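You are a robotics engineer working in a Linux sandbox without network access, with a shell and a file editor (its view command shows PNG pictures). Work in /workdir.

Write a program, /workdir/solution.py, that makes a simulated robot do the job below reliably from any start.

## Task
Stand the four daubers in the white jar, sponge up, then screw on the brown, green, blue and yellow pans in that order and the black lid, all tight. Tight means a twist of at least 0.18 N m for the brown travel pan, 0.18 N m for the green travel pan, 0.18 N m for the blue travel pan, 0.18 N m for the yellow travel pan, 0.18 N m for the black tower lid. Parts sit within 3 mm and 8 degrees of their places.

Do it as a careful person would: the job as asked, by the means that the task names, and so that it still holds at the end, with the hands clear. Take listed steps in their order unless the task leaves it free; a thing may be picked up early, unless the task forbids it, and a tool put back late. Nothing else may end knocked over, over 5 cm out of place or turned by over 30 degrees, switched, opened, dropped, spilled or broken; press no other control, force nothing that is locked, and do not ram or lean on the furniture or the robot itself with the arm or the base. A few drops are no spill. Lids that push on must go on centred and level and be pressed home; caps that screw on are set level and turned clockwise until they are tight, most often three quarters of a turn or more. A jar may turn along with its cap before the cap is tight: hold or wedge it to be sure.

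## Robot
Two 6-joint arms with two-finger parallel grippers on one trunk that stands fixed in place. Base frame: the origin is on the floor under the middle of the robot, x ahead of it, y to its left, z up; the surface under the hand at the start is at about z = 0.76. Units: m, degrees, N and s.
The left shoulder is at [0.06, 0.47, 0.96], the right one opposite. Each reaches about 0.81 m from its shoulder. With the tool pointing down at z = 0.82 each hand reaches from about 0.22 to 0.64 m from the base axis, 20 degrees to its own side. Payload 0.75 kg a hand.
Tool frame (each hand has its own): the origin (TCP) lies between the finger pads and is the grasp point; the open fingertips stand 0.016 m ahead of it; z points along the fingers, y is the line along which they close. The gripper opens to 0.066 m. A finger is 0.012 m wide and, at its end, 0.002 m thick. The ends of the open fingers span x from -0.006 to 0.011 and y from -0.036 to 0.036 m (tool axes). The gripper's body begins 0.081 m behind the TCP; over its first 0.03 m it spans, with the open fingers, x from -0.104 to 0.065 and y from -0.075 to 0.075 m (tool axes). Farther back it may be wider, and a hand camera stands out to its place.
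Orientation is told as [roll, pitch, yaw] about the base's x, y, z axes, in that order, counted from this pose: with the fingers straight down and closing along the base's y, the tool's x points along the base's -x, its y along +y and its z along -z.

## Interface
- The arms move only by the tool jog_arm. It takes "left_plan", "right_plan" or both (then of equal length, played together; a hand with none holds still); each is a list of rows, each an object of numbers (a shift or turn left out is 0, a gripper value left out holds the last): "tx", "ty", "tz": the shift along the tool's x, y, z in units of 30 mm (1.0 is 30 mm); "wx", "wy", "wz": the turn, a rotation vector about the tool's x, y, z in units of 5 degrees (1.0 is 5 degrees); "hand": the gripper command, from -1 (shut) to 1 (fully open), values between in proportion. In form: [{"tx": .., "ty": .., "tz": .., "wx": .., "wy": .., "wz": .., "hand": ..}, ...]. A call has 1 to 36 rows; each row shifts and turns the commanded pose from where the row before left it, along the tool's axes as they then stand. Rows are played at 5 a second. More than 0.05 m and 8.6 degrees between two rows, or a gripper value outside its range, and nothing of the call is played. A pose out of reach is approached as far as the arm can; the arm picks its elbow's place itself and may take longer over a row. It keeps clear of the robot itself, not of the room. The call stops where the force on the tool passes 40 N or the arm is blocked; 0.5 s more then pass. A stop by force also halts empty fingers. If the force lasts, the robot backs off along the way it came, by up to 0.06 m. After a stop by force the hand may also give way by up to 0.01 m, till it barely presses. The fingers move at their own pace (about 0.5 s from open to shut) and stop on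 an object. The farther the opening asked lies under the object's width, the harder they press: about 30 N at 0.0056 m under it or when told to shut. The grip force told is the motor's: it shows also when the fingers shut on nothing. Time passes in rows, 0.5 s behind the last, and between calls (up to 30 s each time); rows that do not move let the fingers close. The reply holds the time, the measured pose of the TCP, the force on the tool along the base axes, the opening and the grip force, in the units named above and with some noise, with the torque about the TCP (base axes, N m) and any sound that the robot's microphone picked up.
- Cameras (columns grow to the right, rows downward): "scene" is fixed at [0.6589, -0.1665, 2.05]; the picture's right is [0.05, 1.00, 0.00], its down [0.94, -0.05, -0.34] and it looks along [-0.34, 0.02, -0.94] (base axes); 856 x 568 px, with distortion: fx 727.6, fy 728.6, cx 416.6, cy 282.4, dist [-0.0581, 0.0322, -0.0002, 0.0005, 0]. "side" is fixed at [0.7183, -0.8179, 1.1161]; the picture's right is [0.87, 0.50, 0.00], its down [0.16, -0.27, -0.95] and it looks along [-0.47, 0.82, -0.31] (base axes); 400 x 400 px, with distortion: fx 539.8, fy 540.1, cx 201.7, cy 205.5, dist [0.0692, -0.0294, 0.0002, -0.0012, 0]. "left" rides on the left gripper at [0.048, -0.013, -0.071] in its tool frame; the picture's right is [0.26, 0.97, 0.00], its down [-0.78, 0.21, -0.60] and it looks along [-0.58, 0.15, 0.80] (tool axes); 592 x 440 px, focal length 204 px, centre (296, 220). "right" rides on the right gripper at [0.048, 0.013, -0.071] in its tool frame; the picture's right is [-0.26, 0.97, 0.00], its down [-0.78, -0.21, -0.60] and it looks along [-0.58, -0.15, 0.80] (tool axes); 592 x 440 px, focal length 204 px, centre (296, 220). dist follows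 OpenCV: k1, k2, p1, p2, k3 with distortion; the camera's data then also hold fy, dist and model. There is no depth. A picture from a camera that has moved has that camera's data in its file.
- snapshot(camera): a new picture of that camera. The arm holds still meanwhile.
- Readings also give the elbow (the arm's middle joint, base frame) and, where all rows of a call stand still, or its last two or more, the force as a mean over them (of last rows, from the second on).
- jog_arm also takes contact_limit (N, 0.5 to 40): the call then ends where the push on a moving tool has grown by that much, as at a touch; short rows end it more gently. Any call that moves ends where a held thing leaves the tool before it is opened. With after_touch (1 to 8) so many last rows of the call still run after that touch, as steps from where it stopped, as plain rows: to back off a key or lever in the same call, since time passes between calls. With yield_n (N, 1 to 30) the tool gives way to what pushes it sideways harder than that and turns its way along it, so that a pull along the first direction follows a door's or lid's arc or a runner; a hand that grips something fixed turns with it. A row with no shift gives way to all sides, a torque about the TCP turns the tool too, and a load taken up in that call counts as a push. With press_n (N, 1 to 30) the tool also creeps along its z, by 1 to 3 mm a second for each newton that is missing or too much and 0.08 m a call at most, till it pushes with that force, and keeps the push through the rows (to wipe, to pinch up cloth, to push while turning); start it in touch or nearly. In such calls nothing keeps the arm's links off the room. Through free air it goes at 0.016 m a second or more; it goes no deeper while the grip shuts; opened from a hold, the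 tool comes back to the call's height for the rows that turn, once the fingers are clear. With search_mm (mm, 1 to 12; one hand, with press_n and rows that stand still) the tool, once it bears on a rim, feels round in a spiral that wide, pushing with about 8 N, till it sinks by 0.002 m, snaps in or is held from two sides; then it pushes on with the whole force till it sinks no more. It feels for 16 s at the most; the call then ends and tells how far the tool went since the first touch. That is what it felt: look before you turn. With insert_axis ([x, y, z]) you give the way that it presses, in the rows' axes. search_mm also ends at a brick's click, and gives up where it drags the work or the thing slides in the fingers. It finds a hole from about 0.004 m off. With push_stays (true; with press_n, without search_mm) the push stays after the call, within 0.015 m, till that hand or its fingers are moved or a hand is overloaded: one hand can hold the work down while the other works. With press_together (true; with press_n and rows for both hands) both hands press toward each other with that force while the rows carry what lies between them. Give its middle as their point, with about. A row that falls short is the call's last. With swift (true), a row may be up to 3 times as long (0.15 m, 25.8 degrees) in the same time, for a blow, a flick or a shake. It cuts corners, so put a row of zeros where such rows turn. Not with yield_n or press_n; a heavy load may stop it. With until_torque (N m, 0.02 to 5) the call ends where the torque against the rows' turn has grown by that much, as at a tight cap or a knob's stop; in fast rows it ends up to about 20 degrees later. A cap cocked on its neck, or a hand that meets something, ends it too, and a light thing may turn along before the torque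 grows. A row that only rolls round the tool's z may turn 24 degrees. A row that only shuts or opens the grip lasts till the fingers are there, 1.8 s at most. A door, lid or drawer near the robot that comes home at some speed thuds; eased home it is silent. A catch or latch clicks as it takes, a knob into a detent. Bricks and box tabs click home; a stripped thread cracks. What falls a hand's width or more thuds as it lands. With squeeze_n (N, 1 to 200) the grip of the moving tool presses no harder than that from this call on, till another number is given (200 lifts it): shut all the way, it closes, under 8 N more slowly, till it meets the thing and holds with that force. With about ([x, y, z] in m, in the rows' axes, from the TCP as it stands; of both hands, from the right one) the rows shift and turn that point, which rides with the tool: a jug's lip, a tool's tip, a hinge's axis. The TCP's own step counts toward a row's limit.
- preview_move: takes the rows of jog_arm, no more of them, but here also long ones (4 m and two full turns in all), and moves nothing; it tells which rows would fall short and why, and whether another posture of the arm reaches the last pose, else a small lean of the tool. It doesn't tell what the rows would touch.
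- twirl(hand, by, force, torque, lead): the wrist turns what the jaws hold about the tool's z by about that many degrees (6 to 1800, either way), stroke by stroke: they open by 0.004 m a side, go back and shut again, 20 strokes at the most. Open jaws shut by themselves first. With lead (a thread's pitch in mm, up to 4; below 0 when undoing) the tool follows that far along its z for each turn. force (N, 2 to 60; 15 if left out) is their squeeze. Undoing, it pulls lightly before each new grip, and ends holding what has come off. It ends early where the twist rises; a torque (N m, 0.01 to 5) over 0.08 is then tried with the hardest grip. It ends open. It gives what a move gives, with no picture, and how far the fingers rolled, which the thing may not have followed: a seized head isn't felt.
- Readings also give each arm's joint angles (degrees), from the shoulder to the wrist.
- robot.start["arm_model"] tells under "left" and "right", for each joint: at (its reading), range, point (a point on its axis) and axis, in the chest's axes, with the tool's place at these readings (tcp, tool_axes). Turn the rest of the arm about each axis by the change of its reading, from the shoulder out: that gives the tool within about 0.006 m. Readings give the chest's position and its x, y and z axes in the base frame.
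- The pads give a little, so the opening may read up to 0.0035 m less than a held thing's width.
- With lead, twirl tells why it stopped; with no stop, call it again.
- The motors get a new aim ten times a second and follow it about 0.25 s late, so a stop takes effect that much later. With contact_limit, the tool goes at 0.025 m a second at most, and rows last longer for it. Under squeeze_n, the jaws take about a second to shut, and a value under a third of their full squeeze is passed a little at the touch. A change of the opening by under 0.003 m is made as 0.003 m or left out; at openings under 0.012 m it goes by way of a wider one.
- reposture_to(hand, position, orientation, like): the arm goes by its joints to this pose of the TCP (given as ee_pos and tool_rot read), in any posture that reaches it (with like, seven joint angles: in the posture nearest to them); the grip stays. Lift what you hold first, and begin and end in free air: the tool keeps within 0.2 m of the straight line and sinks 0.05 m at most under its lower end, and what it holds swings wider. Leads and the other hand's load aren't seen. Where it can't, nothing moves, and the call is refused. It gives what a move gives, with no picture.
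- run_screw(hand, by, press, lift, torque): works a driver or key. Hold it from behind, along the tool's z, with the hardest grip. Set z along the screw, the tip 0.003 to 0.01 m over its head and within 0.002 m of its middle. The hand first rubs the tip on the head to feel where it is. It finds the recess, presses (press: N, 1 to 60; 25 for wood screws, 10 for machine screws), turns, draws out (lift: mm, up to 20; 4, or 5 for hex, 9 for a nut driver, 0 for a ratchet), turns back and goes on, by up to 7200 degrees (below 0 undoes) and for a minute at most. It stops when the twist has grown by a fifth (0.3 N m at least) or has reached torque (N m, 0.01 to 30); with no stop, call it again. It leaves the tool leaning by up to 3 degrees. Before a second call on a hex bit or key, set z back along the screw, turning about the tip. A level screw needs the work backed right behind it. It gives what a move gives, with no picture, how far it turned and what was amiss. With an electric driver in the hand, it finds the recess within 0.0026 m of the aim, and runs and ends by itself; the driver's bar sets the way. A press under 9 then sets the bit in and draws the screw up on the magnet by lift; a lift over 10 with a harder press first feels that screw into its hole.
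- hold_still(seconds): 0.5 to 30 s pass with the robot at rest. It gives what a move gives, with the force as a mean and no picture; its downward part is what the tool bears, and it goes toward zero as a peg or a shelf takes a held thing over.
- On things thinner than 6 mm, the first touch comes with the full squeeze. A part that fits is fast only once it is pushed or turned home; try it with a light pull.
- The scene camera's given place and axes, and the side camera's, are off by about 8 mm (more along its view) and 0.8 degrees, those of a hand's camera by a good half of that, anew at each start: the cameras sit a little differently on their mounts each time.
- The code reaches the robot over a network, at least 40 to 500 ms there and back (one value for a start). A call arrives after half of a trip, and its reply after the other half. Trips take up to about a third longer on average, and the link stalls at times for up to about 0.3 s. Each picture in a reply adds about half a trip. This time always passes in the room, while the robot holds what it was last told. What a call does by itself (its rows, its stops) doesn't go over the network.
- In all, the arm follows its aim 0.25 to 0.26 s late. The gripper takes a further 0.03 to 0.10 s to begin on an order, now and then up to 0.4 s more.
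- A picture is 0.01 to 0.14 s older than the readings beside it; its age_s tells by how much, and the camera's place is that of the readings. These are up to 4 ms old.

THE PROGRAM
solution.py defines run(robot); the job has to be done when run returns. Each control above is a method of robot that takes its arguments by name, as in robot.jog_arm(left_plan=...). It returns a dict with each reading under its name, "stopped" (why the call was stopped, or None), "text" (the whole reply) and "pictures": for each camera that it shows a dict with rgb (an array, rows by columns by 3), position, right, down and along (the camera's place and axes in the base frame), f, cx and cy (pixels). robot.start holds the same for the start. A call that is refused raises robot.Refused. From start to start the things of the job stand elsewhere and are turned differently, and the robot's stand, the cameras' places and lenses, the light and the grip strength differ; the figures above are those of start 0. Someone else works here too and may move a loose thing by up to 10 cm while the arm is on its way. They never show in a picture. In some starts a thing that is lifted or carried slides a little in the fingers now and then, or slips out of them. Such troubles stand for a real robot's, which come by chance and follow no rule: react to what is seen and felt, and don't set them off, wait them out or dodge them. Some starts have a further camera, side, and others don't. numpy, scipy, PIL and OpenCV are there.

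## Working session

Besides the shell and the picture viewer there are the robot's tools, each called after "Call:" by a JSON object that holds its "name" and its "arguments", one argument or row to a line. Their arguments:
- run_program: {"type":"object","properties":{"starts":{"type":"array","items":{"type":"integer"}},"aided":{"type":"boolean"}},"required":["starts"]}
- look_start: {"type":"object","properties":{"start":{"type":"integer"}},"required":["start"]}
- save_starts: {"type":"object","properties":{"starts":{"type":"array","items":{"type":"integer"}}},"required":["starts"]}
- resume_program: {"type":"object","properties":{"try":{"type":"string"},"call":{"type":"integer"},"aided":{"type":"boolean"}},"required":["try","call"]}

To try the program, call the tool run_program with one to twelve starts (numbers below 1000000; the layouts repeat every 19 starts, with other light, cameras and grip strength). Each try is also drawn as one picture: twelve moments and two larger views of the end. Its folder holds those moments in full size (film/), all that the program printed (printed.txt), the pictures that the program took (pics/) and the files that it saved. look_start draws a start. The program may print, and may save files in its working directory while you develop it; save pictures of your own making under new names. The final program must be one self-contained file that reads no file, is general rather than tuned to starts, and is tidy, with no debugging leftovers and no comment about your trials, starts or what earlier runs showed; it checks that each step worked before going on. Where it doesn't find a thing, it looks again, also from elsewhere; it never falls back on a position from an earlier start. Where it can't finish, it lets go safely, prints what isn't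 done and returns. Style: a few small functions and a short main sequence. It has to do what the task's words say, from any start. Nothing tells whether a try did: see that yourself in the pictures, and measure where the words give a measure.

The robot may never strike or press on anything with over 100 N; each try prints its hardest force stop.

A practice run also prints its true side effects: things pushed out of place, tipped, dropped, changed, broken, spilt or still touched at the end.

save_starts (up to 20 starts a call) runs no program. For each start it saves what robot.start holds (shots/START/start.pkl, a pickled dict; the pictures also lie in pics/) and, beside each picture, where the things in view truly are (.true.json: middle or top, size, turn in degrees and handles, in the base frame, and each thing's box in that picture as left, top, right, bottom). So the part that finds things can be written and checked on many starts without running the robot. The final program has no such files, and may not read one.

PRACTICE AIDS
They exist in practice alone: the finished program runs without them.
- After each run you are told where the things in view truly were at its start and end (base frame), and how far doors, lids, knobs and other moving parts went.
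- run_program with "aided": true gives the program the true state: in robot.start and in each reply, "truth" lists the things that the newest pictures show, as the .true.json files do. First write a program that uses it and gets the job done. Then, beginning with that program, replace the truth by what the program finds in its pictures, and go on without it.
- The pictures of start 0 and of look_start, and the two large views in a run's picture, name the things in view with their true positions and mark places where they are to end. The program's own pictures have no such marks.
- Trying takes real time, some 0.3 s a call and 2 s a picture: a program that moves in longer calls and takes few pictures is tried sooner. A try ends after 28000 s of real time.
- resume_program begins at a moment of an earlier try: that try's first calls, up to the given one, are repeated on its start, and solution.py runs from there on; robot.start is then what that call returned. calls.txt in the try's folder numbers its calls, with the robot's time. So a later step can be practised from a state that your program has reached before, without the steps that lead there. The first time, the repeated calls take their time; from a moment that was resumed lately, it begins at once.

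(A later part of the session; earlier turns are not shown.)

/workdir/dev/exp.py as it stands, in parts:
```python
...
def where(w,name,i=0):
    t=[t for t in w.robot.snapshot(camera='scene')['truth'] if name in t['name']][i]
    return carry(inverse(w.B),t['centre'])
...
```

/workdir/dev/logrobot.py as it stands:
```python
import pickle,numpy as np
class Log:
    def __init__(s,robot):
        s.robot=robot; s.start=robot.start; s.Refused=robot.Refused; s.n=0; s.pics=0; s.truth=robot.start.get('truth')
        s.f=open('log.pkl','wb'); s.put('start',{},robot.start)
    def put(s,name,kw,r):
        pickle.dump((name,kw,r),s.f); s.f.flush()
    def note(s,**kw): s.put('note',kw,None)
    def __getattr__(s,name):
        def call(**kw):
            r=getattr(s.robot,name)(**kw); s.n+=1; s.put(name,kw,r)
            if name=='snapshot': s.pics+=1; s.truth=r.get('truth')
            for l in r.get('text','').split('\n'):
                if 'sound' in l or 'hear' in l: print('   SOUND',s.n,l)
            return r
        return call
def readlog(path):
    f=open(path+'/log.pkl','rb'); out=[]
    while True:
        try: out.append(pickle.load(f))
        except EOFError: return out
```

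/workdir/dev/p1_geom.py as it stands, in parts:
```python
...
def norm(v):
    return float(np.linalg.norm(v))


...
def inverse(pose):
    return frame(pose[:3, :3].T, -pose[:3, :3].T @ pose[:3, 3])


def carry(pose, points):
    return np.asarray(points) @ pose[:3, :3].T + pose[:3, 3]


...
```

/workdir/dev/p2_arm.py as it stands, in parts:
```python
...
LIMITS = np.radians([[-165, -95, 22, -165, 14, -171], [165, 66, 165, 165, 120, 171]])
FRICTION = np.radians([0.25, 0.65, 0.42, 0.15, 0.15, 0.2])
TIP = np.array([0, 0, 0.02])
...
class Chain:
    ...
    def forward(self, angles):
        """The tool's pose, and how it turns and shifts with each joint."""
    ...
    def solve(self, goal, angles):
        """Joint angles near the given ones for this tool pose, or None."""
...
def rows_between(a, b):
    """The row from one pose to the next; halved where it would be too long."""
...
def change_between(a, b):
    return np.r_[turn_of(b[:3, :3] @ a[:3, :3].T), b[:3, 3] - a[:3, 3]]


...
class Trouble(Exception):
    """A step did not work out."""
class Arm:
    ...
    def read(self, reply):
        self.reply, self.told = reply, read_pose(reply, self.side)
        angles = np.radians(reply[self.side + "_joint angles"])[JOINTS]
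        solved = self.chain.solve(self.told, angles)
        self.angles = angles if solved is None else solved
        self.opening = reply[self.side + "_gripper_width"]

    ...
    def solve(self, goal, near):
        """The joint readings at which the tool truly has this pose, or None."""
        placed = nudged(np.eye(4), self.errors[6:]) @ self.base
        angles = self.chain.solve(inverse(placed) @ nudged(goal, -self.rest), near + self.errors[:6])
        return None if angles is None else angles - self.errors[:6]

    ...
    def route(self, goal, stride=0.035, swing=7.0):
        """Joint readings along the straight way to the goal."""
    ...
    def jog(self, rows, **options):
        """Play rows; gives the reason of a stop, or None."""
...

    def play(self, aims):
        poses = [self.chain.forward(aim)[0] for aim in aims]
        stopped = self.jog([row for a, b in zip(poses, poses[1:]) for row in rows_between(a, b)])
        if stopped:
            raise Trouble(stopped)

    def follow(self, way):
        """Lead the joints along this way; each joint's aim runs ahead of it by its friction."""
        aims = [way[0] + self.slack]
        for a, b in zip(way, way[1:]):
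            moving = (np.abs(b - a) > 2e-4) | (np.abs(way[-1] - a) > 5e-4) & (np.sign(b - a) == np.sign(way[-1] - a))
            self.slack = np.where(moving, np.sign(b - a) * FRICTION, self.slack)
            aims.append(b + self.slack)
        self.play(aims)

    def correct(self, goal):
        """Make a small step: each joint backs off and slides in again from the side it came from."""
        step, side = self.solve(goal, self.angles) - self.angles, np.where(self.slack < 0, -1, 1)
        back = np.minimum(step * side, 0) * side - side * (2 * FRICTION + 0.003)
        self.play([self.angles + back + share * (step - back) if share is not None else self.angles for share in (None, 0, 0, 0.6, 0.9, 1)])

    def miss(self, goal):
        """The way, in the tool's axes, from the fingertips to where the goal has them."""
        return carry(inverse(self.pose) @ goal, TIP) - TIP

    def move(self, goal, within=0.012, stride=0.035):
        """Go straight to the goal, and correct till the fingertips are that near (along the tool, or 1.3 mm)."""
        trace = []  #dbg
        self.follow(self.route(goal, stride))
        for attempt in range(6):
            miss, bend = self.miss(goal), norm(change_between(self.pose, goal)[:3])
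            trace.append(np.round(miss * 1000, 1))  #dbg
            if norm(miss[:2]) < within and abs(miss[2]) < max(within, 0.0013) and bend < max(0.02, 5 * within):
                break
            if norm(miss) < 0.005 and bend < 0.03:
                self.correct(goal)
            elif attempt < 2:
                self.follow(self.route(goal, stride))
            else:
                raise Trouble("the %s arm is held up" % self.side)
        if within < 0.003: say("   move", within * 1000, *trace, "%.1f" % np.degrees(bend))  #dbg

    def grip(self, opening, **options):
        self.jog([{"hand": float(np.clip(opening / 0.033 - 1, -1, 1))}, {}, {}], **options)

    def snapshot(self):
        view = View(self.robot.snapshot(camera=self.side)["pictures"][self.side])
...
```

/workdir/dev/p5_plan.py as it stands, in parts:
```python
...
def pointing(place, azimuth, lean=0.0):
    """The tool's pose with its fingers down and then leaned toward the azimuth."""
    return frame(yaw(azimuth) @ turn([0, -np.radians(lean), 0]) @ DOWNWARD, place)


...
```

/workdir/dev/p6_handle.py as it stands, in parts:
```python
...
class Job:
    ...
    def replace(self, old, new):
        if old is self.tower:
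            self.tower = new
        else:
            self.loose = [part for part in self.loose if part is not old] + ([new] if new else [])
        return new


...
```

```bash
cd /workdir/dev; cp p2_arm.py p2_arm_correct.bak; python - <<'E'
s=open('p2_arm.py').read()
a=s.index('    def play(self, aims):'); b=s.index('    def grip(self')
new='''    def follow(self, way):
        """Lead the joints along this way; each joint's aim runs ahead of it by its friction."""
        aims = [way[0] + self.slack]
        for a, b in zip(way, way[1:]):
            moving = (np.abs(b - a) > 2e-4) | (np.abs(way[-1] - a) > 5e-4) & (np.sign(b - a) == np.sign(way[-1] - a))
            self.slack = np.where(moving, np.sign(b - a) * FRICTION, self.slack)
            aims.append(b + self.slack)
        poses = [self.chain.forward(aim)[0] for aim in aims]
        stopped = self.jog([row for a, b in zip(poses, poses[1:]) for row in rows_between(a, b)])
        if stopped:
            raise Trouble(stopped)

    def miss(self, goal):
        """The way, in the tool's axes, from the fingertips to where the goal has them."""
        return carry(inverse(self.pose) @ goal, TIP) - TIP

    def trim(self, miss):
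        """Shift the fingertips sideways by the wrist alone, which sticks less than the large joints."""
        pose, jacobian = self.chain.forward(self.angles)
        shifts = pose[:3, :3].T @ (jacobian[3:] + np.cross(jacobian[:3].T, pose[:3, :3] @ TIP).T)
        step = np.linalg.solve(shifts[:2, 3:5], miss[:2])
        self.follow([self.angles, self.angles + np.r_[0, 0, 0, np.clip(step, -0.02, 0.02), 0]])

    def move(self, goal, within=0.012, stride=0.035):
        """Go straight to the goal, and correct till the fingertips are that near (along the tool, or 1.6 mm)."""
        trace = []  #dbg
        self.follow(self.route(goal, stride))
        for attempt in range(6):
            miss, bend = self.miss(goal), norm(change_between(self.pose, goal)[:3])
            trace.append(np.round(miss * 1000, 1))  #dbg
            deep_enough = abs(miss[2]) < max(within, 0.0016) and bend < max(0.03, 5 * within)
            if deep_enough and norm(miss[:2]) < within:
                break
            if deep_enough and norm(miss[:2]) < 0.003:
                self.trim(miss)
            elif attempt > 1 and norm(miss) > max(within, 0.01):
                raise Trouble("the %s arm is held up" % self.side)
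            else:
                self.follow(self.route(goal, stride))
        if within < 0.003: say("   move", within * 1000, *trace, "%.1f" % np.degrees(bend))  #dbg

'''
s=s[:a]+new+s[b:]
s=s.replace("FRICTION = np.radians([0.25, 0.65, 0.42, 0.15, 0.15, 0.2])","FRICTION = np.radians([0.24, 0.58, 0.42, 0.1, 0.1, 0.25])")
open('p2_arm.py','w').write(s)
E
cat ../solution.py
```

```text
import sys,pickle; sys.path.insert(0,'/workdir/dev')
from p6_handle import *
from logrobot import Log
def run(robot):
    a=Arm(Log(robot),'right')
    for x,y,az in ((.38,-.1,50),(.45,-.07,0),(.3,-.25,90),(.33,0,60),(.48,-.25,20)):
        a.move(pointing([x,y,.15],az)); print('at',x,y)
        for z,w in ((.12,.0006),(.11,.0006),(.103,.0006),(.096,.0006)): a.move(pointing([x+.002,y+.002,z],az),w,.012)
```

Call:
{"name": "run_program", "arguments": {
  "starts": [0,1],
  "aided": true
}}

```text
start 0: the program ran to its end; ended at 138 s after 88 calls; force stops 0; side effects: none; picture: runs/023_start0/film.png
truly, at the start (base frame, m): white dauber jar middle [0.312, -0.082, 0.783], turned -116.0 degrees; dauber middle [0.27, -0.209, 0.78], turned -97.0 degrees; dauber middle [0.473, 0.045, 0.774], turned -143.0 degrees; dauber middle [0.367, -0.216, 0.78], turned -169.0 degrees; dauber middle [0.307, 0.074, 0.78], turned -167.0 degrees; brown travel pan middle [0.419, -0.317, 0.775], turned -124.0 degrees; green travel pan middle [0.435, -0.154, 0.775], turned -65.0 degrees; blue travel pan middle [0.267, -0.309, 0.775], turned -112.0 degrees; yellow travel pan middle [0.273, 0.015, 0.775], turned 79.0 degrees; black tower lid middle [0.337, -0.422, 0.773], turned -137.0 degrees; grey project board middle [0.353, -0.159, 0.763], turned -89.0 degrees; fine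 red paintbrush middle [0.574, -0.141, 0.768], turned -33.0 degrees
truly, at the end (base frame, m): white dauber jar middle [0.312, -0.082, 0.783], turned -116.0 degrees; dauber middle [0.27, -0.209, 0.78], turned -97.0 degrees; dauber middle [0.473, 0.045, 0.774], turned -143.0 degrees; dauber middle [0.367, -0.216, 0.78], turned -169.0 degrees; dauber middle [0.307, 0.074, 0.78], turned -167.0 degrees; brown travel pan middle [0.419, -0.317, 0.775], turned -124.0 degrees; green travel pan middle [0.435, -0.154, 0.775], turned -65.0 degrees; blue travel pan middle [0.267, -0.309, 0.775], turned -112.0 degrees; yellow travel pan middle [0.273, 0.015, 0.775], turned 79.0 degrees; black tower lid middle [0.337, -0.422, 0.773], turned -137.0 degrees; fine red paintbrush middle [0.574, -0.141, 0.768], turned -33.0 degrees; grey project board middle [0.353, -0.159, 0.763], turned -89.0 degrees; landscape card middle [0.698, -0.188, 0.767], turned -136.0 degrees; cloud stencil pack middle [0.672, -0.374, 0.764], turned -81.0 degrees; red rubber stamp strip middle [0.677, -0.394, 0.762], turned -99.0 degrees; glass craft mat middle [0.69, -0.133, 0.762], turned -90.0 degrees
at 0.38 -0.1
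   move 0.6 [1.4 0.9 0.4] [-1.2  0.  -1.4] [-1.3 -0.4 -1.7] [ 0.9  1.4 -1.1] [ 0.8 -1.3  1.5] [ 2.7 -0.4  1.7] 0.4
   move 0.6 [ 0.4 -0.4  2.4] [ 1.  -0.7  1.2] [-0.8  0.6 -0.5] [-1.6 -1.5 -1.7] [3.  2.1 1.6] [-2.1  0.  -0.8] 0.5
   move 0.6 [ 1.2 -0.3  0.9] [-0.6  0.8 -0.3] [-0.7 -1.  -0.5] [-1.   1.  -0.8] [ 0.3  0.9 -1. ] [ 0.7  0.8 -1.2] 0.3
   move 0.6 [ 2.  -1.2  2.5] [-0.5  0.3 -0.1] 0.4
at 0.45 -0.07
   move 0.6 [1.1 0.1 0.7] [-1.1  0.8 -1.6] [ 1.  -0.5 -0.5] [-0.1 -0.1 -0. ] 0.1
   move 0.6 [1.  0.1 2.2] [-0.9  0.9 -2. ] [ 0.2 -1.4 -0.6] [ 0.7 -0.5  0.5] [ 0.3 -0.7  0.7] [-1.   0.8  0.9] 0.5
   move 0.6 [-0.5 -0.4 -0. ] [ 0.6  0.7 -1.6] [ 0.5  0.9 -1.9] [-1.  -0.8  0.2] [ 0.6 -0.7  0.1] [-0.6  0.2  0.3] 0.6
   move 0.6 [0.3 0.  0.2] 0.4
at 0.3 -0.25
   move 0.6 [ 0.9 -0.4 -0.5] [-2.4  0.5 -1.4] [-0.4 -0.9 -2. ] [ 2.  -0.4  1.6] [0.6 1.2 2.6] [ 0.5  0.3 -2.3] 0.5
   move 0.6 [ 0.5  1.  -0.4] [ 0.1 -0.4 -0.5] 0.6
   move 0.6 [0.2 0.1 1. ] 0.5
   move 0.6 [-1.1 -0.6 -0.2] [-0.7 -0.3 -0.7] [ 0.3  0.1 -0.9] 0.3
at 0.33 0
   move 0.6 [ 1.  -0.2  1.2] [-1.7  1.1 -2. ] [-0.2 -0.4 -2.4] [ 0.  -0.3 -0.2] 0.3
   move 0.6 [ 3.7 -0.3  5. ] [-2.5  0.9 -1.8] [ 0.6 -0.6  1.4] [ 0.8 -0.7  1.5] [0.2 0.5 1.5] 0.5
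   move 0.6 [-0.3  0.3 -0.4] 0.2
   move 0.6 [-0.5  0.7  0. ] [ 0.5  0.7 -0.3] [-1.2 -0.8 -1.4] [-1.8 -0.9 -2.6] [ 1.6  0.6 -0.2] [ 0.4  0.7 -0.1] 0.3
at 0.48 -0.25
   move 0.6 [ 0.9 -1.6  2.4] [-0.4 -0.6  0.1] [-0.1  0.7 -1.8] [-0.2 -0.3 -1.4] 0.5
   move 0.6 [1.4 1.3 3.7] [-0.7 -0.8 -0.4] [ 0.4 -1.3 -1.3] [ 1.5 -0.6 -1.3] [ 0.   1.2 -1.2] [-0.   0.4 -1.3] 0.9
   move 0.6 [-0.3 -0.4  0.6] 0.4
   move 0.6 [-0.3  0.  -0. ] 0.3

start 1: the program ran to its end; ended at 106 s after 71 calls; force stops 0; side effects: none; picture: runs/023_start1/film.png
truly, at the start (base frame, m): white dauber jar middle [0.393, -0.112, 0.783], turned 97.0 degrees; dauber middle [0.454, -0.057, 0.78], turned 176.0 degrees; dauber middle [0.425, -0.22, 0.78], turned 116.0 degrees; dauber middle [0.329, 0.005, 0.78], turned -98.0 degrees; dauber middle [0.524, -0.056, 0.774], turned -7.0 degrees; brown travel pan middle [0.302, -0.242, 0.775], turned -2.0 degrees; green travel pan middle [0.355, 0.13, 0.775], turned -60.0 degrees; blue travel pan middle [0.485, -0.145, 0.775], turned 173.0 degrees; yellow travel pan middle [0.469, 0.013, 0.775], turned 14.0 degrees; black tower lid middle [0.421, -0.302, 0.773], turned 116.0 degrees; grey project board middle [0.386, -0.09, 0.763], turned -91.0 degrees
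truly, at the end (base frame, m): white dauber jar middle [0.393, -0.112, 0.783], turned 97.0 degrees; dauber middle [0.454, -0.057, 0.78], turned 176.0 degrees; dauber middle [0.425, -0.22, 0.78], turned 116.0 degrees; dauber middle [0.329, 0.005, 0.78], turned -98.0 degrees; dauber middle [0.524, -0.056, 0.774], turned -7.0 degrees; brown travel pan middle [0.302, -0.242, 0.775], turned -2.0 degrees; green travel pan middle [0.355, 0.13, 0.775], turned -60.0 degrees; blue travel pan middle [0.485, -0.145, 0.775], turned 173.0 degrees; yellow travel pan middle [0.469, 0.013, 0.775], turned 14.0 degrees; black tower lid middle [0.421, -0.302, 0.773], turned 116.0 degrees; grey project board middle [0.386, -0.09, 0.763], turned -91.0 degrees; red rubber stamp strip middle [0.727, -0.294, 0.762], turned -99.0 degrees; fine red paintbrush middle [0.624, -0.041, 0.768], turned -33.0 degrees; cloud stencil pack middle [0.722, -0.274, 0.764], turned -81.0 degrees; navy card middle [0.64, -0.47, 0.76], turned -4.0 degrees; landscape card middle [0.748, -0.088, 0.767], turned -136.0 degrees
at 0.38 -0.1
   move 0.6 [1.1 0.8 0.9] [-0.9 -1.2 -0.5] [-0.9  0.8 -1.3] [ 1.1  0.  -1.5] [ 0.  -0.6 -1.7] [ 0.3  1.3 -1.3] 0.3
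   move 0.6 [1.8 2.5 2.6] [-0.6 -0.1 -1.5] [-0.7 -0.2 -1.6] [-0.3 -0.5 -2.2] [ 0.8  0.6 -0.2] [0.9 0.2 2.3] 0.4
   move 0.6 [-0.2 -0.9  1.3] [-0.2 -0.9 -0.5] [-0.6  0.8 -1.1] [-0.3  0.6 -1.6] [-0.1 -0.5 -1.2] 0.4
   move 0.6 [2.5 0.4 4.5] [-0.6 -1.3 -1.1] [-1.  -1.3 -1.5] [-1.2  0.1 -2.5] [ 0.8  1.6 -0.2] [ 1.   0.6 -0. ] 0.3
at 0.45 -0.07
   move 0.6 [-0.3 -0.4 -0.9] 0.4
   move 0.6 [-0.1  0.1 -0.7] 0.3
   move 0.6 [-0.1 -0.4  1.2] 0.3
   move 0.6 [-0.3  0.2 -0.1] 0.6
at 0.3 -0.25
   move 0.6 [-1.1 -0.2 -0.6] [-0.6 -1.  -1.4] [-0.8 -1.1 -2.1] [1.2 2.  2.1] [ 0.5  0.8 -0.2] [ 0.2 -1.3 -0.8] 0.8
   move 0.6 [-0.3  0.4  0.3] 0.3
   move 0.6 [-0.6  0.   0.1] 0.2
   move 0.6 [-0.6  0.  -1.3] 0.4
at 0.33 0
   move 0.6 [-0.  -0.1  1.9] [-0.3  1.4 -1.2] [ 0.9  1.4 -1.9] [-0.6 -0.9 -4.4] [-1.   0.2  0.2] [ 0.8 -0.4  0.6] 0.5
   move 0.6 [0.6 0.1 3. ] [-1.4  0.7 -1.9] [ 0.7 -0.2 -1.7] [-1.8  0.1 -0.6] [ 0.4 -0.  -1. ] 0.6
   move 0.6 [ 0.6 -1.1  3. ] [-0.6  0.4  0.1] [-0.9  0.6 -1.4] [-0.   0.6 -1.5] 0.1
   move 0.6 [ 2.5 -0.6  3.2] [ 0.5 -1.1 -0.6] [-1.8 -0.1 -2.9] [ 1.4 -0.1  2.8] [-0.3  0.5  0.9] 0.2
at 0.48 -0.25
   move 0.6 [ 1.  -0.7  1.3] [0.6 0.1 0.9] 0.4
   move 0.6 [0.4 0.  0.8] 0.1
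   move 0.6 [-0.1 -0.1  0.5] 0.2
   move 0.6 [-0.2 -0.1  0.8] 0.1
```

```bash
cd /workdir/dev; cat t30.py; python t30.py 023_start0 | head -50
```

```text
from p6_handle import *; from logrobot import readlog
import sys
np.set_printoptions(precision=2)
L=readlog('/workdir/runs/'+sys.argv[1]); s=L[0][2]; side='right'
ch=Chain(s['arm_model'][side],np.array(s['chest position'])); C=read_pose(s,side); q=ch.solve(C,np.radians(s[side+'_joint angles'])[JOINTS]); qm=q.copy()
n=0
for name,kw,r in L[1:]:
    if name=='note': continue
    n+=1
    if name!='jog_arm' or side+'_plan' not in kw: continue
    q0=q
    for row in kw[side+'_plan']:
        g=lambda k:row.get(k,0)
        C=C@frame(turn(np.radians(5)*np.array([g('wx'),g('wy'),g('wz')])),.03*np.array([g('tx'),g('ty'),g('tz')])); q=ch.solve(C,q)
    m=np.radians(r[side+'_joint angles'])[JOINTS]; d=change_between(read_pose(r,side),C)
    print(n,len(kw[side+'_plan']),'t',r['t'],'el %.0f'%np.degrees(m[2]),'cmd',np.degrees(q-q0),'lag',np.degrees(q-m),np.degrees(d[:3]),d[3:]*1e3); qm=m
print(r['text'])
1 10 t 2.8 el 75 cmd [ -2.46  16.24  -1.3   -0.33 -16.06 -52.16] lag [-0.38  0.3  -0.21 -0.   -0.39 -0.44] [ 0.26 -0.21  0.04] [ 3.96 -0.32 -1.14]
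2 5 t 4.8 el 77 cmd [-0.15  2.1   2.89  0.31 -4.55 -0.19] lag [-0.23  0.2   0.78  0.11 -0.44 -0.23] [-0.39  0.47 -0.02] [-1.01 -3.51 -5.73]
3 1 t 6.0 el 77 cmd [-0.   -0.    0.    0.25  0.56 -0.  ] lag [-0.23  0.2   0.38  0.16  0.12 -0.13] [-0.48  0.61 -0.1 ] [-0.73 -3.13 -3.9 ]
4 1 t 7.2 el 77 cmd [-0.    0.   -0.    0.01 -0.51  0.  ] lag [-0.23  0.2   0.38 -0.03 -0.39 -0.13] [-0.15  0.2  -0.11] [ 0.81 -1.99 -3.63]
5 3 t 8.9 el 77 cmd [ 0.61 -1.26 -1.   -0.63 -0.04  0.77] lag [ 0.38 -1.06 -0.52 -0.06  0.08  0.33] [ 1.14 -1.05  0.14] [ 0.33  4.9  11.66]
6 1 t 10.1 el 77 cmd [ 0.    0.   -0.    0.6   0.43  0.  ] lag [ 0.18 -1.06 -0.02  0.14 -0.29  0.14] [ 1.22 -0.76  0.05] [-0.14  3.33  9.03]
7 1 t 11.5 el 77 cmd [ 0.    0.   -0.   -0.56  0.2   0.01] lag [ 0.18 -0.96 -0.02 -0.12  0.3   0.14] [ 0.47 -0.56  0.12] [-0.89  0.82  8.81]
8 3 t 13.1 el 78 cmd [-0.53 -0.11  1.36 -0.01 -0.02 -0.75] lag [-0.16 -1.07  0.45 -0.03  0.08 -0.21] [ 0.36 -0.32  0.04] [ 0.24 -2.55  6.9 ]
9 3 t 14.8 el 78 cmd [ 0.57  1.77  0.49  0.31 -1.91  0.65] lag [ 0.31  0.31  0.64  0.09 -0.32  0.34] [-0.47  0.5  -0.15] [-3.84 -0.59 -5.39]
10 3 t 16.4 el 78 cmd [-0.01  0.24  0.06 -0.31 -0.11  0.13] lag [ 0.21  0.45  0.6  -0.22 -0.03  0.47] [-0.89  0.47 -0.18] [-3.36 -2.14 -6.58]
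11 1 t 17.7 el 78 cmd [-0.    0.   -0.   -0.21  0.45 -0.  ] lag [ 0.21  0.35  0.4  -0.03  0.32  0.17] [-0.79  0.66  0.1 ] [-3.76 -1.76 -4.85]
12 1 t 18.9 el 78 cmd [ 0.    0.   -0.    0.37 -0.4   0.  ] lag [ 0.21  0.25  0.4  -0.06 -0.19  0.07] [-0.36  0.23  0.07] [-1.76 -0.61 -3.68]
13 3 t 20.5 el 78 cmd [-0.61 -1.19 -1.13 -0.29  0.02 -0.8 ] lag [-0.1  -0.94 -0.13 -0.15  0.04 -0.03] [ 0.72 -0.82 -0.04] [2.38 0.12 8.87]
14 3 t 22.1 el 78 cmd [ 0.68 -0.09  1.32  0.3   0.31  0.87] lag [ 0.38 -1.04  0.7   0.05 -0.26  0.44] [ 0.44 -0.31 -0.13] [-3.38  0.92  5.45]
15 1 t 23.4 el 78 cmd [ 0.    0.   -0.    0.02 -0.74  0.  ] lag [ 0.28 -1.04  0.7   0.07 -0.6   0.34] [ 0.71 -0.52 -0.14] [-2.24  1.73  5.17]
16 3 t 25.0 el 79 cmd [-0.52  1.72  0.35  0.01 -1.01 -0.55] lag [-0.24  0.28  0.65  0.08 -0.31 -0.21] [-0.47  0.5  -0.12] [-0.63 -3.22 -5.65]
17 1 t 26.3 el 79 cmd [ 0.   0.  -0.  -0.3  0.5  0. ] lag [-0.24  0.28  0.45  0.08  0.1  -0.2 ] [-0.53  0.59 -0.11] [-0.86 -3.28 -4.43]
18 1 t 27.6 el 79 cmd [-0.   -0.   -0.    0.44 -0.34  0.  ] lag [-0.14  0.28  0.45  0.02 -0.35  0.1 ] [-0.25  0.22 -0.37] [ 0.17 -2.45 -4.25]
19 1 t 28.8 el 79 cmd [ 0.    0.   -0.   -0.47 -0.17  0.  ] lag [-0.04  0.18  0.45 -0.06 -0.52  0.2 ] [-0.21  0.01 -0.3 ] [ 0.52 -1.49 -3.95]
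20 1 t 30.1 el 79 cmd [-0.   -0.    0.    0.49 -0.27 -0.  ] lag [-0.04  0.18  0.35  0.23 -0.49  0.1 ] [-0.01  0.29 -0.28] [-0.74 -0.75 -3.75]
21 1 t 31.3 el 79 cmd [-0.   -0.    0.    0.25  0.27 -0.  ] lag [-0.04  0.18  0.35  0.48 -0.02 -0.01] [-0.14  0.7  -0.27] [-2.17 -1.25 -3.55]
22 1 t 32.6 el 79 cmd [-0.   -0.    0.    0.23  0.18 -0.  ] lag [-0.04  0.18  0.35  0.21  0.16 -0.01] [-0.38  0.53 -0.15] [-1.63 -2.31 -3.33]
23 3 t 34.3 el 79 cmd [ 0.57  0.48  0.3  -0.75 -0.79  0.59] lag [ 0.33  0.36  0.55 -0.24  0.07  0.18] [-0.8  0.5  0.2] [-4.11 -1.66 -5.82]
24 3 t 35.9 el 79 cmd [-0.57  0.18  0.19 -0.11  0.33 -0.85] lag [-0.15  0.35  0.64 -0.05 -0.   -0.06] [-0.73  0.59 -0.08] [-1.38 -4.39 -5.67]
25 10 t 39.0 el 44 cmd [ -3.45  12.88 -34.83   0.35  20.9   47.33] lag [-0.2  -0.17  0.41 -0.11 -0.51  0.26] [ 0.04 -0.31 -0.52] [ 2.48 -1.64 -0.81]
26 5 t 41.0 el 48 cmd [-0.02  1.4   3.73 -0.56 -4.84 -0.58] lag [-0.21  0.13  0.84 -0.17 -0.35 -0.22] [-0.56  0.39 -0.01] [ 0.32 -3.98 -5.88]
27 1 t 42.3 el 48 cmd [-0.   -0.    0.    0.43  0.39 -0.  ] lag [-0.21 -0.07  0.84 -0.03 -0.26 -0.22] [-0.33  0.27 -0.06] [ 0.3  -3.29 -3.57]
28 3 t 43.9 el 48 cmd [ 0.01 -1.25 -0.98 -0.28 -0.32  0.01] lag [-0.21 -1.32 -0.04 -0.21 -0.28 -0.2 ] [ 0.99 -1.21  0.07] [ 3.65 -0.42 12.73]
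29 1 t 45.1 el 48 cmd [-0.    0.   -0.    0.28  0.48 -0.  ] lag [-0.21 -1.32  0.16 -0.03 -0.2  -0.21] [ 0.95 -0.98 -0.06] [ 2.78 -0.51 12.19]
30 3 t 46.8 el 49 cmd [ 0.    1.46  2.2  -0.27 -1.93  0.02] lag [-0.2   0.04  1.06 -0.1  -0.43 -0.18] [-0.47  0.44 -0.04] [-0.48 -3.87 -5.78]
31 3 t 48.4 el 49 cmd [-0.    0.14  0.16  0.42 -0.09 -0.03] lag [-0.2  -0.22  1.12  0.12 -0.72 -0.12] [-0.13  0.18 -0.07] [-0.19 -2.6  -3.77]
32 3 t 50.1 el 49 cmd [ 0.54 -1.37 -0.83 -0.36 -0.22  0.58] lag [ 0.23 -1.4   0.29 -0.14 -0.35  0.26] [ 0.96 -1.26  0.03] [ 0.23  2.5  12.62]
33 1 t 51.3 el 49 cmd [ 0.    0.   -0.   -0.21  0.5   0.  ] lag [ 0.23 -1.3   0.19 -0.05  0.05  0.16] [ 0.66 -0.76  0.06] [-0.86  1.55 11.48]
34 1 t 52.4 el 49 cmd [-0.   -0.    0.    0.25  0.23 -0.  ] lag [ 0.23 -1.2   0.19  0.2   0.28  0.06] [ 0.77 -0.42  0.03] [-1.63  1.38 11.26]
35 1 t 53.6 el 49 cmd [-0.   -0.    0.   -0.26  0.19 -0.  ] lag [ 0.13 -1.2   0.09 -0.06  0.07  0.06] [ 0.75 -0.78  0.16] [-0.24  1.69 11.05]
36 1 t 55.1 el 49 cmd [ 0.    0.    0.   -0.02 -0.53 -0.  ] lag [ 0.13 -1.2   0.49  0.02 -0.77  0.06] [ 1.02 -0.97  0.17] [0.21 2.37 8.89]
37 3 t 56.7 el 50 cmd [-0.63  1.67  1.84  0.62 -1.51 -0.91] lag [-0.3   0.27  0.83  0.04 -0.27 -0.05] [-0.58  0.57 -0.23] [ 0.   -4.37 -6.89]
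38 1 t 57.9 el 50 cmd [ 0.    0.   -0.   -0.37 -0.01  0.  ] lag [-0.2   0.17  0.83 -0.33 -0.19  0.05] [-0.73  0.3  -0.17] [-0.16 -4.12 -5.29]
39 1 t 59.2 el 50 cmd [-0.   -0.    0.    0.45 -0.03 -0.  ] lag [-0.2   0.07  0.73  0.12 -0.22  0.05] [-0.39  0.49 -0.25] [-1.08 -2.77 -4.99]
40 3 t 60.9 el 50 cmd [ 0.66  0.1  -1.4  -0.42  0.73  1.12] lag [ 0.37  0.08  0.03 -0.3  -0.19  0.37] [-0.18 -0.3  -0.04] [-0.98  1.33 -0.86]
41 1 t 62.0 el 50 cmd [-0.    0.   -0.   -0.34 -0.22  0.  ] lag [ 0.27  0.08  0.13 -0.34 -0.21  0.27] [-0.15 -0.29  0.01] [-1.01  1.18 -0.75]
42 1 t 63.4 el 49 cmd [ 0.    0.    0.   -0.02  0.43 -0.  ] lag [ 0.17 -0.12  0.33 -0.06 -0.37  0.07] [ 0.02 -0.11  0.12] [-0.91  0.74 -0.95]
43 3 t 65.0 el 50 cmd [-0.67  0.19  1.89  0.63 -1.73 -1.06] lag [-0.21 -0.23  1.52 -0.03 -0.9  -0.09] [-0.3   0.28 -0.19] [-0.5  -4.17 -5.49]
44 16 t 69.3 el 119 cmd [ -2.99 -49.69  67.59  -0.4  -19.21 -92.61] lag [-0.3  -0.42  0.21 -0.14  0.09 -0.11] [-0.02 -0.17 -0.13] [ 0.24 -2.76  1.42]
45 5 t 71.3 el 120 cmd [-0.15  5.36  1.44  0.25 -5.   -0.17] lag [-0.25  0.64  0.15 -0.29  0.39  0.02] [-0.97  0.71 -0.13] [-0.84 -4.18 -4.52]
46 1 t 72.5 el 120 cmd [ 0.   -0.    0.   -0.5   0.28 -0.01] lag [-0.15  0.54  0.15 -0.09  0.37 -0.19] [-0.76  0.73  0.05] [-1.48 -2.79 -3.59]
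47 1 t 73.7 el 120 cmd [-0.    0.   -0.    0.87 -0.53  0.01] lag [-0.15  0.44  0.15 -0.02  0.03 -0.08] [-0.38  0.42 -0.04] [-0.49 -1.59 -3.03]
48 3 t 75.4 el 120 cmd [ 0.65 -1.37 -1.02 -0.63  0.36  0.01] lag [ 0.2  -0.43 -0.67 -0.44  0.3   0.33] [ 0.32 -0.92  0.05] [3.08 2.39 5.67]
49 1 t 76.6 el 120 cmd [-0.    0.   -0.   -0.55  0.26 -0.  ] lag [ 0.2  -0.33 -0.67 -0.29  0.46  0.32] [ 0.2  -0.54 -0.04] [2.   1.81 4.66]
50 3 t 78.2 el 120 cmd [-0.69  1.5   0.99  0.7  -0.24  0.92] lag [-0.29  0.37  0.31 -0.19  0.51  0.55] [-0.89  0.7  -0.63] [-1.57 -4.51 -3.3 ]
```

```bash
cd /workdir; cat > solution.py <<'E'
import sys,pickle; sys.path.insert(0,'/workdir/dev')
from p6_handle import *
from logrobot import Log
def step(a,q):
    poses=[a.chain.forward(x)[0] for x in q]
    a.jog([row for u,v in zip(poses,poses[1:]) for row in rows_between(u,v)])
def run(robot):
    a=Arm(Log(robot),'right')
    for x,y,az in ((.38,-.1,50),(.33,0,60),(.45,-.07,0)):
        a.move(pointing([x,y,.15],az)); print('at',x,y)
        a.move(pointing([x,y,.12],az),.012,.012)
        def show(name,f,n=6):
            out=[]
            for i in range(n):
                p=a.pose; f(i); out.append(np.round(a.miss(p)*-1000,1))
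            print(name,*out)
        show('still ',lambda i:a.jog([{}]),4)
        q=a.angles; step(a,[q+a.slack,q+a.slack/2,q]); a.slack=a.slack*0
        show('centred',lambda i:a.jog([{}]),4)
        w=np.radians([0,0,0,0,.3,0])
        show('w5 +.3',lambda i:step(a,[a.angles,a.angles+w]))
        show('w5 -.3 slow',lambda i:step(a,[a.angles-w*k/4 for k in range(5)]))
        show('tx .7',lambda i:a.jog([{'tx':.7/30}]))
        show('ty .7',lambda i:a.jog([{'ty':.7/30}]))
E
```

```text
(no output)
```

Call:
{"name": "run_program", "arguments": {
  "starts": [0],
  "aided": true
}}

```text
start 0: the program ran to its end; ended at 148 s after 105 calls; force stops 0; side effects: none; picture: runs/024_start0/film.png
truly, at the start (base frame, m): white dauber jar middle [0.312, -0.082, 0.783], turned -116.0 degrees; dauber middle [0.27, -0.209, 0.78], turned -97.0 degrees; dauber middle [0.473, 0.045, 0.774], turned -143.0 degrees; dauber middle [0.367, -0.216, 0.78], turned -169.0 degrees; dauber middle [0.307, 0.074, 0.78], turned -167.0 degrees; brown travel pan middle [0.419, -0.317, 0.775], turned -124.0 degrees; green travel pan middle [0.435, -0.154, 0.775], turned -65.0 degrees; blue travel pan middle [0.267, -0.309, 0.775], turned -112.0 degrees; yellow travel pan middle [0.273, 0.015, 0.775], turned 79.0 degrees; black tower lid middle [0.337, -0.422, 0.773], turned -137.0 degrees; grey project board middle [0.353, -0.159, 0.763], turned -89.0 degrees; fine red paintbrush middle [0.574, -0.141, 0.768], turned -33.0 degrees
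truly, at the end (base frame, m): white dauber jar middle [0.312, -0.082, 0.783], turned -116.0 degrees; dauber middle [0.27, -0.209, 0.78], turned -97.0 degrees; dauber middle [0.473, 0.045, 0.774], turned -143.0 degrees; dauber middle [0.367, -0.216, 0.78], turned -169.0 degrees; dauber middle [0.307, 0.074, 0.78], turned -167.0 degrees; brown travel pan middle [0.419, -0.317, 0.775], turned -124.0 degrees; green travel pan middle [0.435, -0.154, 0.775], turned -65.0 degrees; blue travel pan middle [0.267, -0.309, 0.775], turned -112.0 degrees; yellow travel pan middle [0.273, 0.015, 0.775], turned 79.0 degrees; black tower lid middle [0.337, -0.422, 0.773], turned -137.0 degrees; grey project board middle [0.353, -0.159, 0.763], turned -89.0 degrees; fine red paintbrush middle [0.574, -0.141, 0.768], turned -33.0 degrees; glass craft mat middle [0.69, -0.133, 0.762], turned -90.0 degrees; landscape card middle [0.698, -0.188, 0.767], turned -136.0 degrees; empty cellophane sleeve middle [0.642, 0.199, 0.76], its own corners [[0.569, 0.224, 0.76], [0.589, 0.142, 0.761], [0.715, 0.173, 0.762], [0.695, 0.256, 0.762]], 100% lying open; ochre pastel lid middle [0.751, 0.127, 0.772], turned -4.0 degrees
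at 0.38 -0.1
still  [ 0.3 -0.1  0.5] [0.6 0.  0.3] [ 0.3 -0.1  0.3] [ 0.1 -0.2  0.2]
centred [-0. -0.  0.] [-0. -0.  0.] [-0. -0.  0.] [ 0.   0.  -0.1]
w5 +.3 [ 0.8 -0.1  0. ] [ 0.  -0.2 -0. ] [ 0.3 -0.1  0.1] [1.5 0.6 0.2] [ 3.1 -1.3  0.1] [ 0.8  0.3 -0.1]
w5 -.3 slow [0.8 0.5 0.1] [-1.5 -0.1 -0.6] [-2.6 -0.8 -1.1] [-0.8  0.8 -0. ] [-2.7 -0.5 -0.2] [-0.9  0.3  0.2]
tx .7 [-0.2 -0.1  0. ] [-0.4  0.1  0.3] [1.3 0.  1.2] [ 0.2  0.  -0. ] [ 0.8 -0.   1.3] [1.1 0.2 1.3]
ty .7 [0.6 0.  0.4] [0.1 0.  0. ] [ 0.3 -0.1  0.4] [0.8 0.1 0.7] [0.2 0.7 0.2] [ 0.1  1.5 -0.3]
at 0.33 0
still  [ 0.2 -0.1  0.4] [ 0.1 -0.   0.7] [ 0.1 -0.   0.3] [ 0.2 -0.4  0.3]
centred [-0.1  0.  -0.1] [-0.  -0.1 -0.1] [-0.1  0.1 -0.1] [-0.1 -0.  -0.1]
w5 +.3 [-0.1 -0.1  1.1] [ 4.  -0.   1.4] [-0.3  0.1 -0.2] [-0.5 -0.1 -0.1] [ 3.4 -0.  -0.3] [-0.4 -0.  -0.1]
w5 -.3 slow [ 0.5 -0.   0. ] [-0.5  0.2 -1.4] [-2.4 -0.2 -0.3] [-2.   0.2 -0.3] [ 0.4 -0.1  0. ] [-1.1 -0.1 -0.3]
tx .7 [-0.3  0.  -0.1] [-1.3  0.2  0.1] [0.1 0.  0.2] [ 2.  -0.2  3.2] [0.2 0.  0.1] [0.7 0.  0.9]
ty .7 [ 0.1 -0.   0. ] [0.3 0.1 1. ] [ 0.1  0.1 -0.1] [-0.1  0.5 -0.1] [0.3 0.2 0.2] [-0.1  0.8 -0.2]
at 0.45 -0.07
still  [-0.1 -0.2  1.1] [-0.1  0.   0.1] [-0.1 -0.1  0.1] [-0.1  0.   0.1]
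centred [-0.1  0.1 -0.1] [-0.1  0.1 -0.2] [ 0.   0.1 -0.1] [-0.1  0.3  0. ]
w5 +.3 [ 0.8 -1.  -1.5] [-0.7  0.9 -0.4] [ 1.1 -1.3  3.4] [ 2.4 -2.3 -0.5] [-0.5  0.6 -0.1] [ 0.9 -1.  -0.2]
w5 -.3 slow [ 0.   0.  -0.1] [-0.2  0.2 -0.9] [-2.1  2.  -2.3] [-0.3  1.  -0.7] [-3.   2.8 -0.1] [ 1.3 -1.   0.2]
tx .7 [-0.1  0.1 -0. ] [-0.  0.  0.] [-0.   0.   0.1] [-0.4  0.6  0.8] [ 0.8 -1.   2.6] [ 0.6 -0.6  3.4]
ty .7 [1.9 0.3 3.7] [ 0.4 -0.2 -0.2] [ 0.3  0.4 -1.7] [-0.5  0.5 -1.5] [ 0.2  0.5 -0.2] [ 0.5  0.7 -1. ]
```

```bash
cd /workdir/dev; cat exp.py | head -150; ls /workdir/runs; cat util.py
```

```text
from p3_parts import *
from logrobot import Log
np.set_printoptions(suppress=True,linewidth=200,precision=1)
def down(x,y,z,deg=0,lean=0): return frame(yaw(deg)@turn([0,-np.radians(lean),0])@DOWNWARD,[x,y,z])
class World: pass
def setup(robot,sides=('right',)):
    w=World(); w.robot=robot=Log(robot); w.arms={h:Arm(robot,h) for h in ('left','right')}
    for a in w.arms.values():
        a.trace=[]; a.move(down(.24,a.sign*.44,1.03-BOARD_TOP),stride=.045)
    r=robot.snapshot(camera='scene'); w.scene=View(r['pictures']['scene']); w.board=find_board(w.scene)
    b=[t for t in robot.start['truth'] if t['name']=='grey project board'][0]
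    w.B=frame(yaw(b['yaw']+90),b['centre'][:2]+[.766]); w.truth0=r['truth']
    for h in sides:
        a=w.arms[h]; a.base=inverse(w.board); views=[]
        for x,y,z,d in [(-.06,.12,.15,20),(-.02,.13,.11,60),(-.04,.15,.11,0)]:
            a.move(down(x,a.sign*y,z,-a.sign*d)); v=a.snapshot(); views.append((v,a.angles))
        m=fit_mount([v for v,_ in views],h,a.opening); print('mount',None if m is None else (m-MOUNTS[h])[:3,3]*1e3); a.mount=m
        for v,q in views:
            a.angles=q; v.pose=a.pose@a.mount; a.mask_fingers(v); p=v.pose
            ok=fit_board(v); print(ok,v.margin,(v.pose-p)[:3,3]*1e3)
            if ok: a.learn(v)
        if len(sides)>1: park(w,a)
    return w
def park(w,a):
    p=a.pose.copy(); p[2,3]=max(p[2,3],.2); a.move(p); a.move(inverse(w.board)@down(.24,a.sign*.44,1.03),stride=.045)
def look(a,tag=''):
    p=a.pose; v=a.look(); a.robot.note(pose=v.pose,tool=a.pose,mount=a.mount,tag=tag,opening=a.opening)
    c=change_between(p,a.pose); print('look',tag,'FAIL' if v.stats is None else '',c[3:]*1e3,np.degrees(c[:3])); return v
def where(w,name,i=0):
    t=[t for t in w.robot.snapshot(camera='scene')['truth'] if name in t['name']][i]
    return carry(inverse(w.B),t['centre'])
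def mv(a,T,within=None,**k):
    a.trace=[]; a.move(T,within,**k); print('  move',*a.trace)
def truths(w,names=('jar','pan','lid')):
    T=w.robot.snapshot(camera='scene')['truth']
    return {t['name']:t for t in T if any(n in t['name'] for n in names)}
def tell(w,*names):
    for t in w.robot.snapshot(camera='scene')['truth']:
        if any(n in t['name'] for n in names): print('   TRUE',t['name'],carry(inverse(w.B),t['centre'])*1e3,'yaw',t['yaw'],'tilt',t['tilt'],{k:v for k,v in t.items() if k not in('name','centre','yaw','tilt','size','box')})
def heading(a,p):
    s=carry(a.base,[.06,a.sign*.47,.96]); return np.degrees(np.arctan2(p[1]-s[1],p[0]-s[0]))
def hand(a,width,**k):
    a.jog([{'hand':float(np.clip(width/.033-1,-1,1))},{},{}],**k); print('  hand',a.opening,a.reply[a.side+'_gripper_force'])
def sh(p): return '%s tilt %s'%(p[:3,3]*1e3,np.degrees(p[:2,2]))
def find(w,a,kind,name=None,i=0,z=0,hz=.075):
    for k in range(3):
        c=where(w,name or kind,i); d=heading(a,c)
        a.move(down(c[0]+.012*np.cos(np.radians(d)),c[1]+.012*np.sin(np.radians(d)),z+hz,d)); v=look(a,kind)
        c2=where(w,name or kind,i)
        if norm(c2-c)<.005: break
    p,q=fit_part(kind,[v],frame(np.eye(3),[c2[0],c2[1],c2[2]-height(kind)/2]),(.05,.05,.02,.02,.001)); print('found',kind,sh(p),round(q,2)); return p,v
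def over(p,z,deg,x=.002):
    T=down(p[0],p[1],z,deg); return T@frame(np.eye(3),[-x,0,0])
def rd(a,tag=''):
    r=a.reply; s=a.side; print('  ',tag,'z %.1f'%(a.pose[2,3]*1e3),'xy',a.pose[:2,3]*1e3,'rot',r[s+'_tool_rot'],'F',r[s+'_contact_force'],'M',r[s+'_moment'],'w',r[s+'_gripper_width'],r[s+'_gripper_force'],r['stopped'] or '')
def rel(w,top,low='jar'):
    T=w.robot.snapshot(camera='scene')['truth']; T2=w.robot.snapshot(camera='left')['truth'] 
    g=lambda n:([t for t in T+T2 if n in t['name']] or [None])[0]
    j,p=g(low),g(top)
    if j and p: print('      rel',(j['yaw']-p['yaw'])%360,'low',j['yaw'],j['tilt'],carry(inverse(w.B),j['centre'])*1e3,'top',p['yaw'],p['tilt'],carry(inverse(w.B),p['centre'])*1e3)
def spin(a,deg,per=7.,**k):
    n=int(np.ceil(abs(deg)/per)); return a.jog([{'wz':deg/n/5}]*n+[{},{}],about=[.003,0,0],**k)
002_start3
003_start1
004_start1
005_start0
005_start12
005_start14
005_start15
005_start2
005_start3
005_start5
005_start8
006_start1
007_start1
008_start1
009_start1
010_start1
011_start1
012_start1
013_start1
014_start1
015_start0
016_start1
018_start6
019_start1
020_start1
021_start1
022_start1
023_start0
023_start1
024_start0
import json,cv2,numpy as np
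def loadpic(path):
    path=path.replace('.png','')
    d=json.load(open(path+'.json'))
    for k in ['position','right','down','along','dist']:
        if k in d: d[k]=np.array(d[k],float)
    d['rgb']=cv2.imread(path+'.png')[:,:,::-1].copy()
    return d
def save(path,im): cv2.imwrite(path,np.ascontiguousarray(im[:,:,::-1] if im.ndim==3 else im))
def montage(ims,cols,size=None):
    if size: ims=[cv2.resize(i,size,interpolation=cv2.INTER_AREA if i.shape[1]>size[0] else cv2.INTER_CUBIC) for i in ims]
    ims=list(ims)
    while len(ims)%cols: ims.append(ims[0]*0)
    return np.vstack([np.hstack(ims[i:i+cols]) for i in range(0,len(ims),cols)])
```

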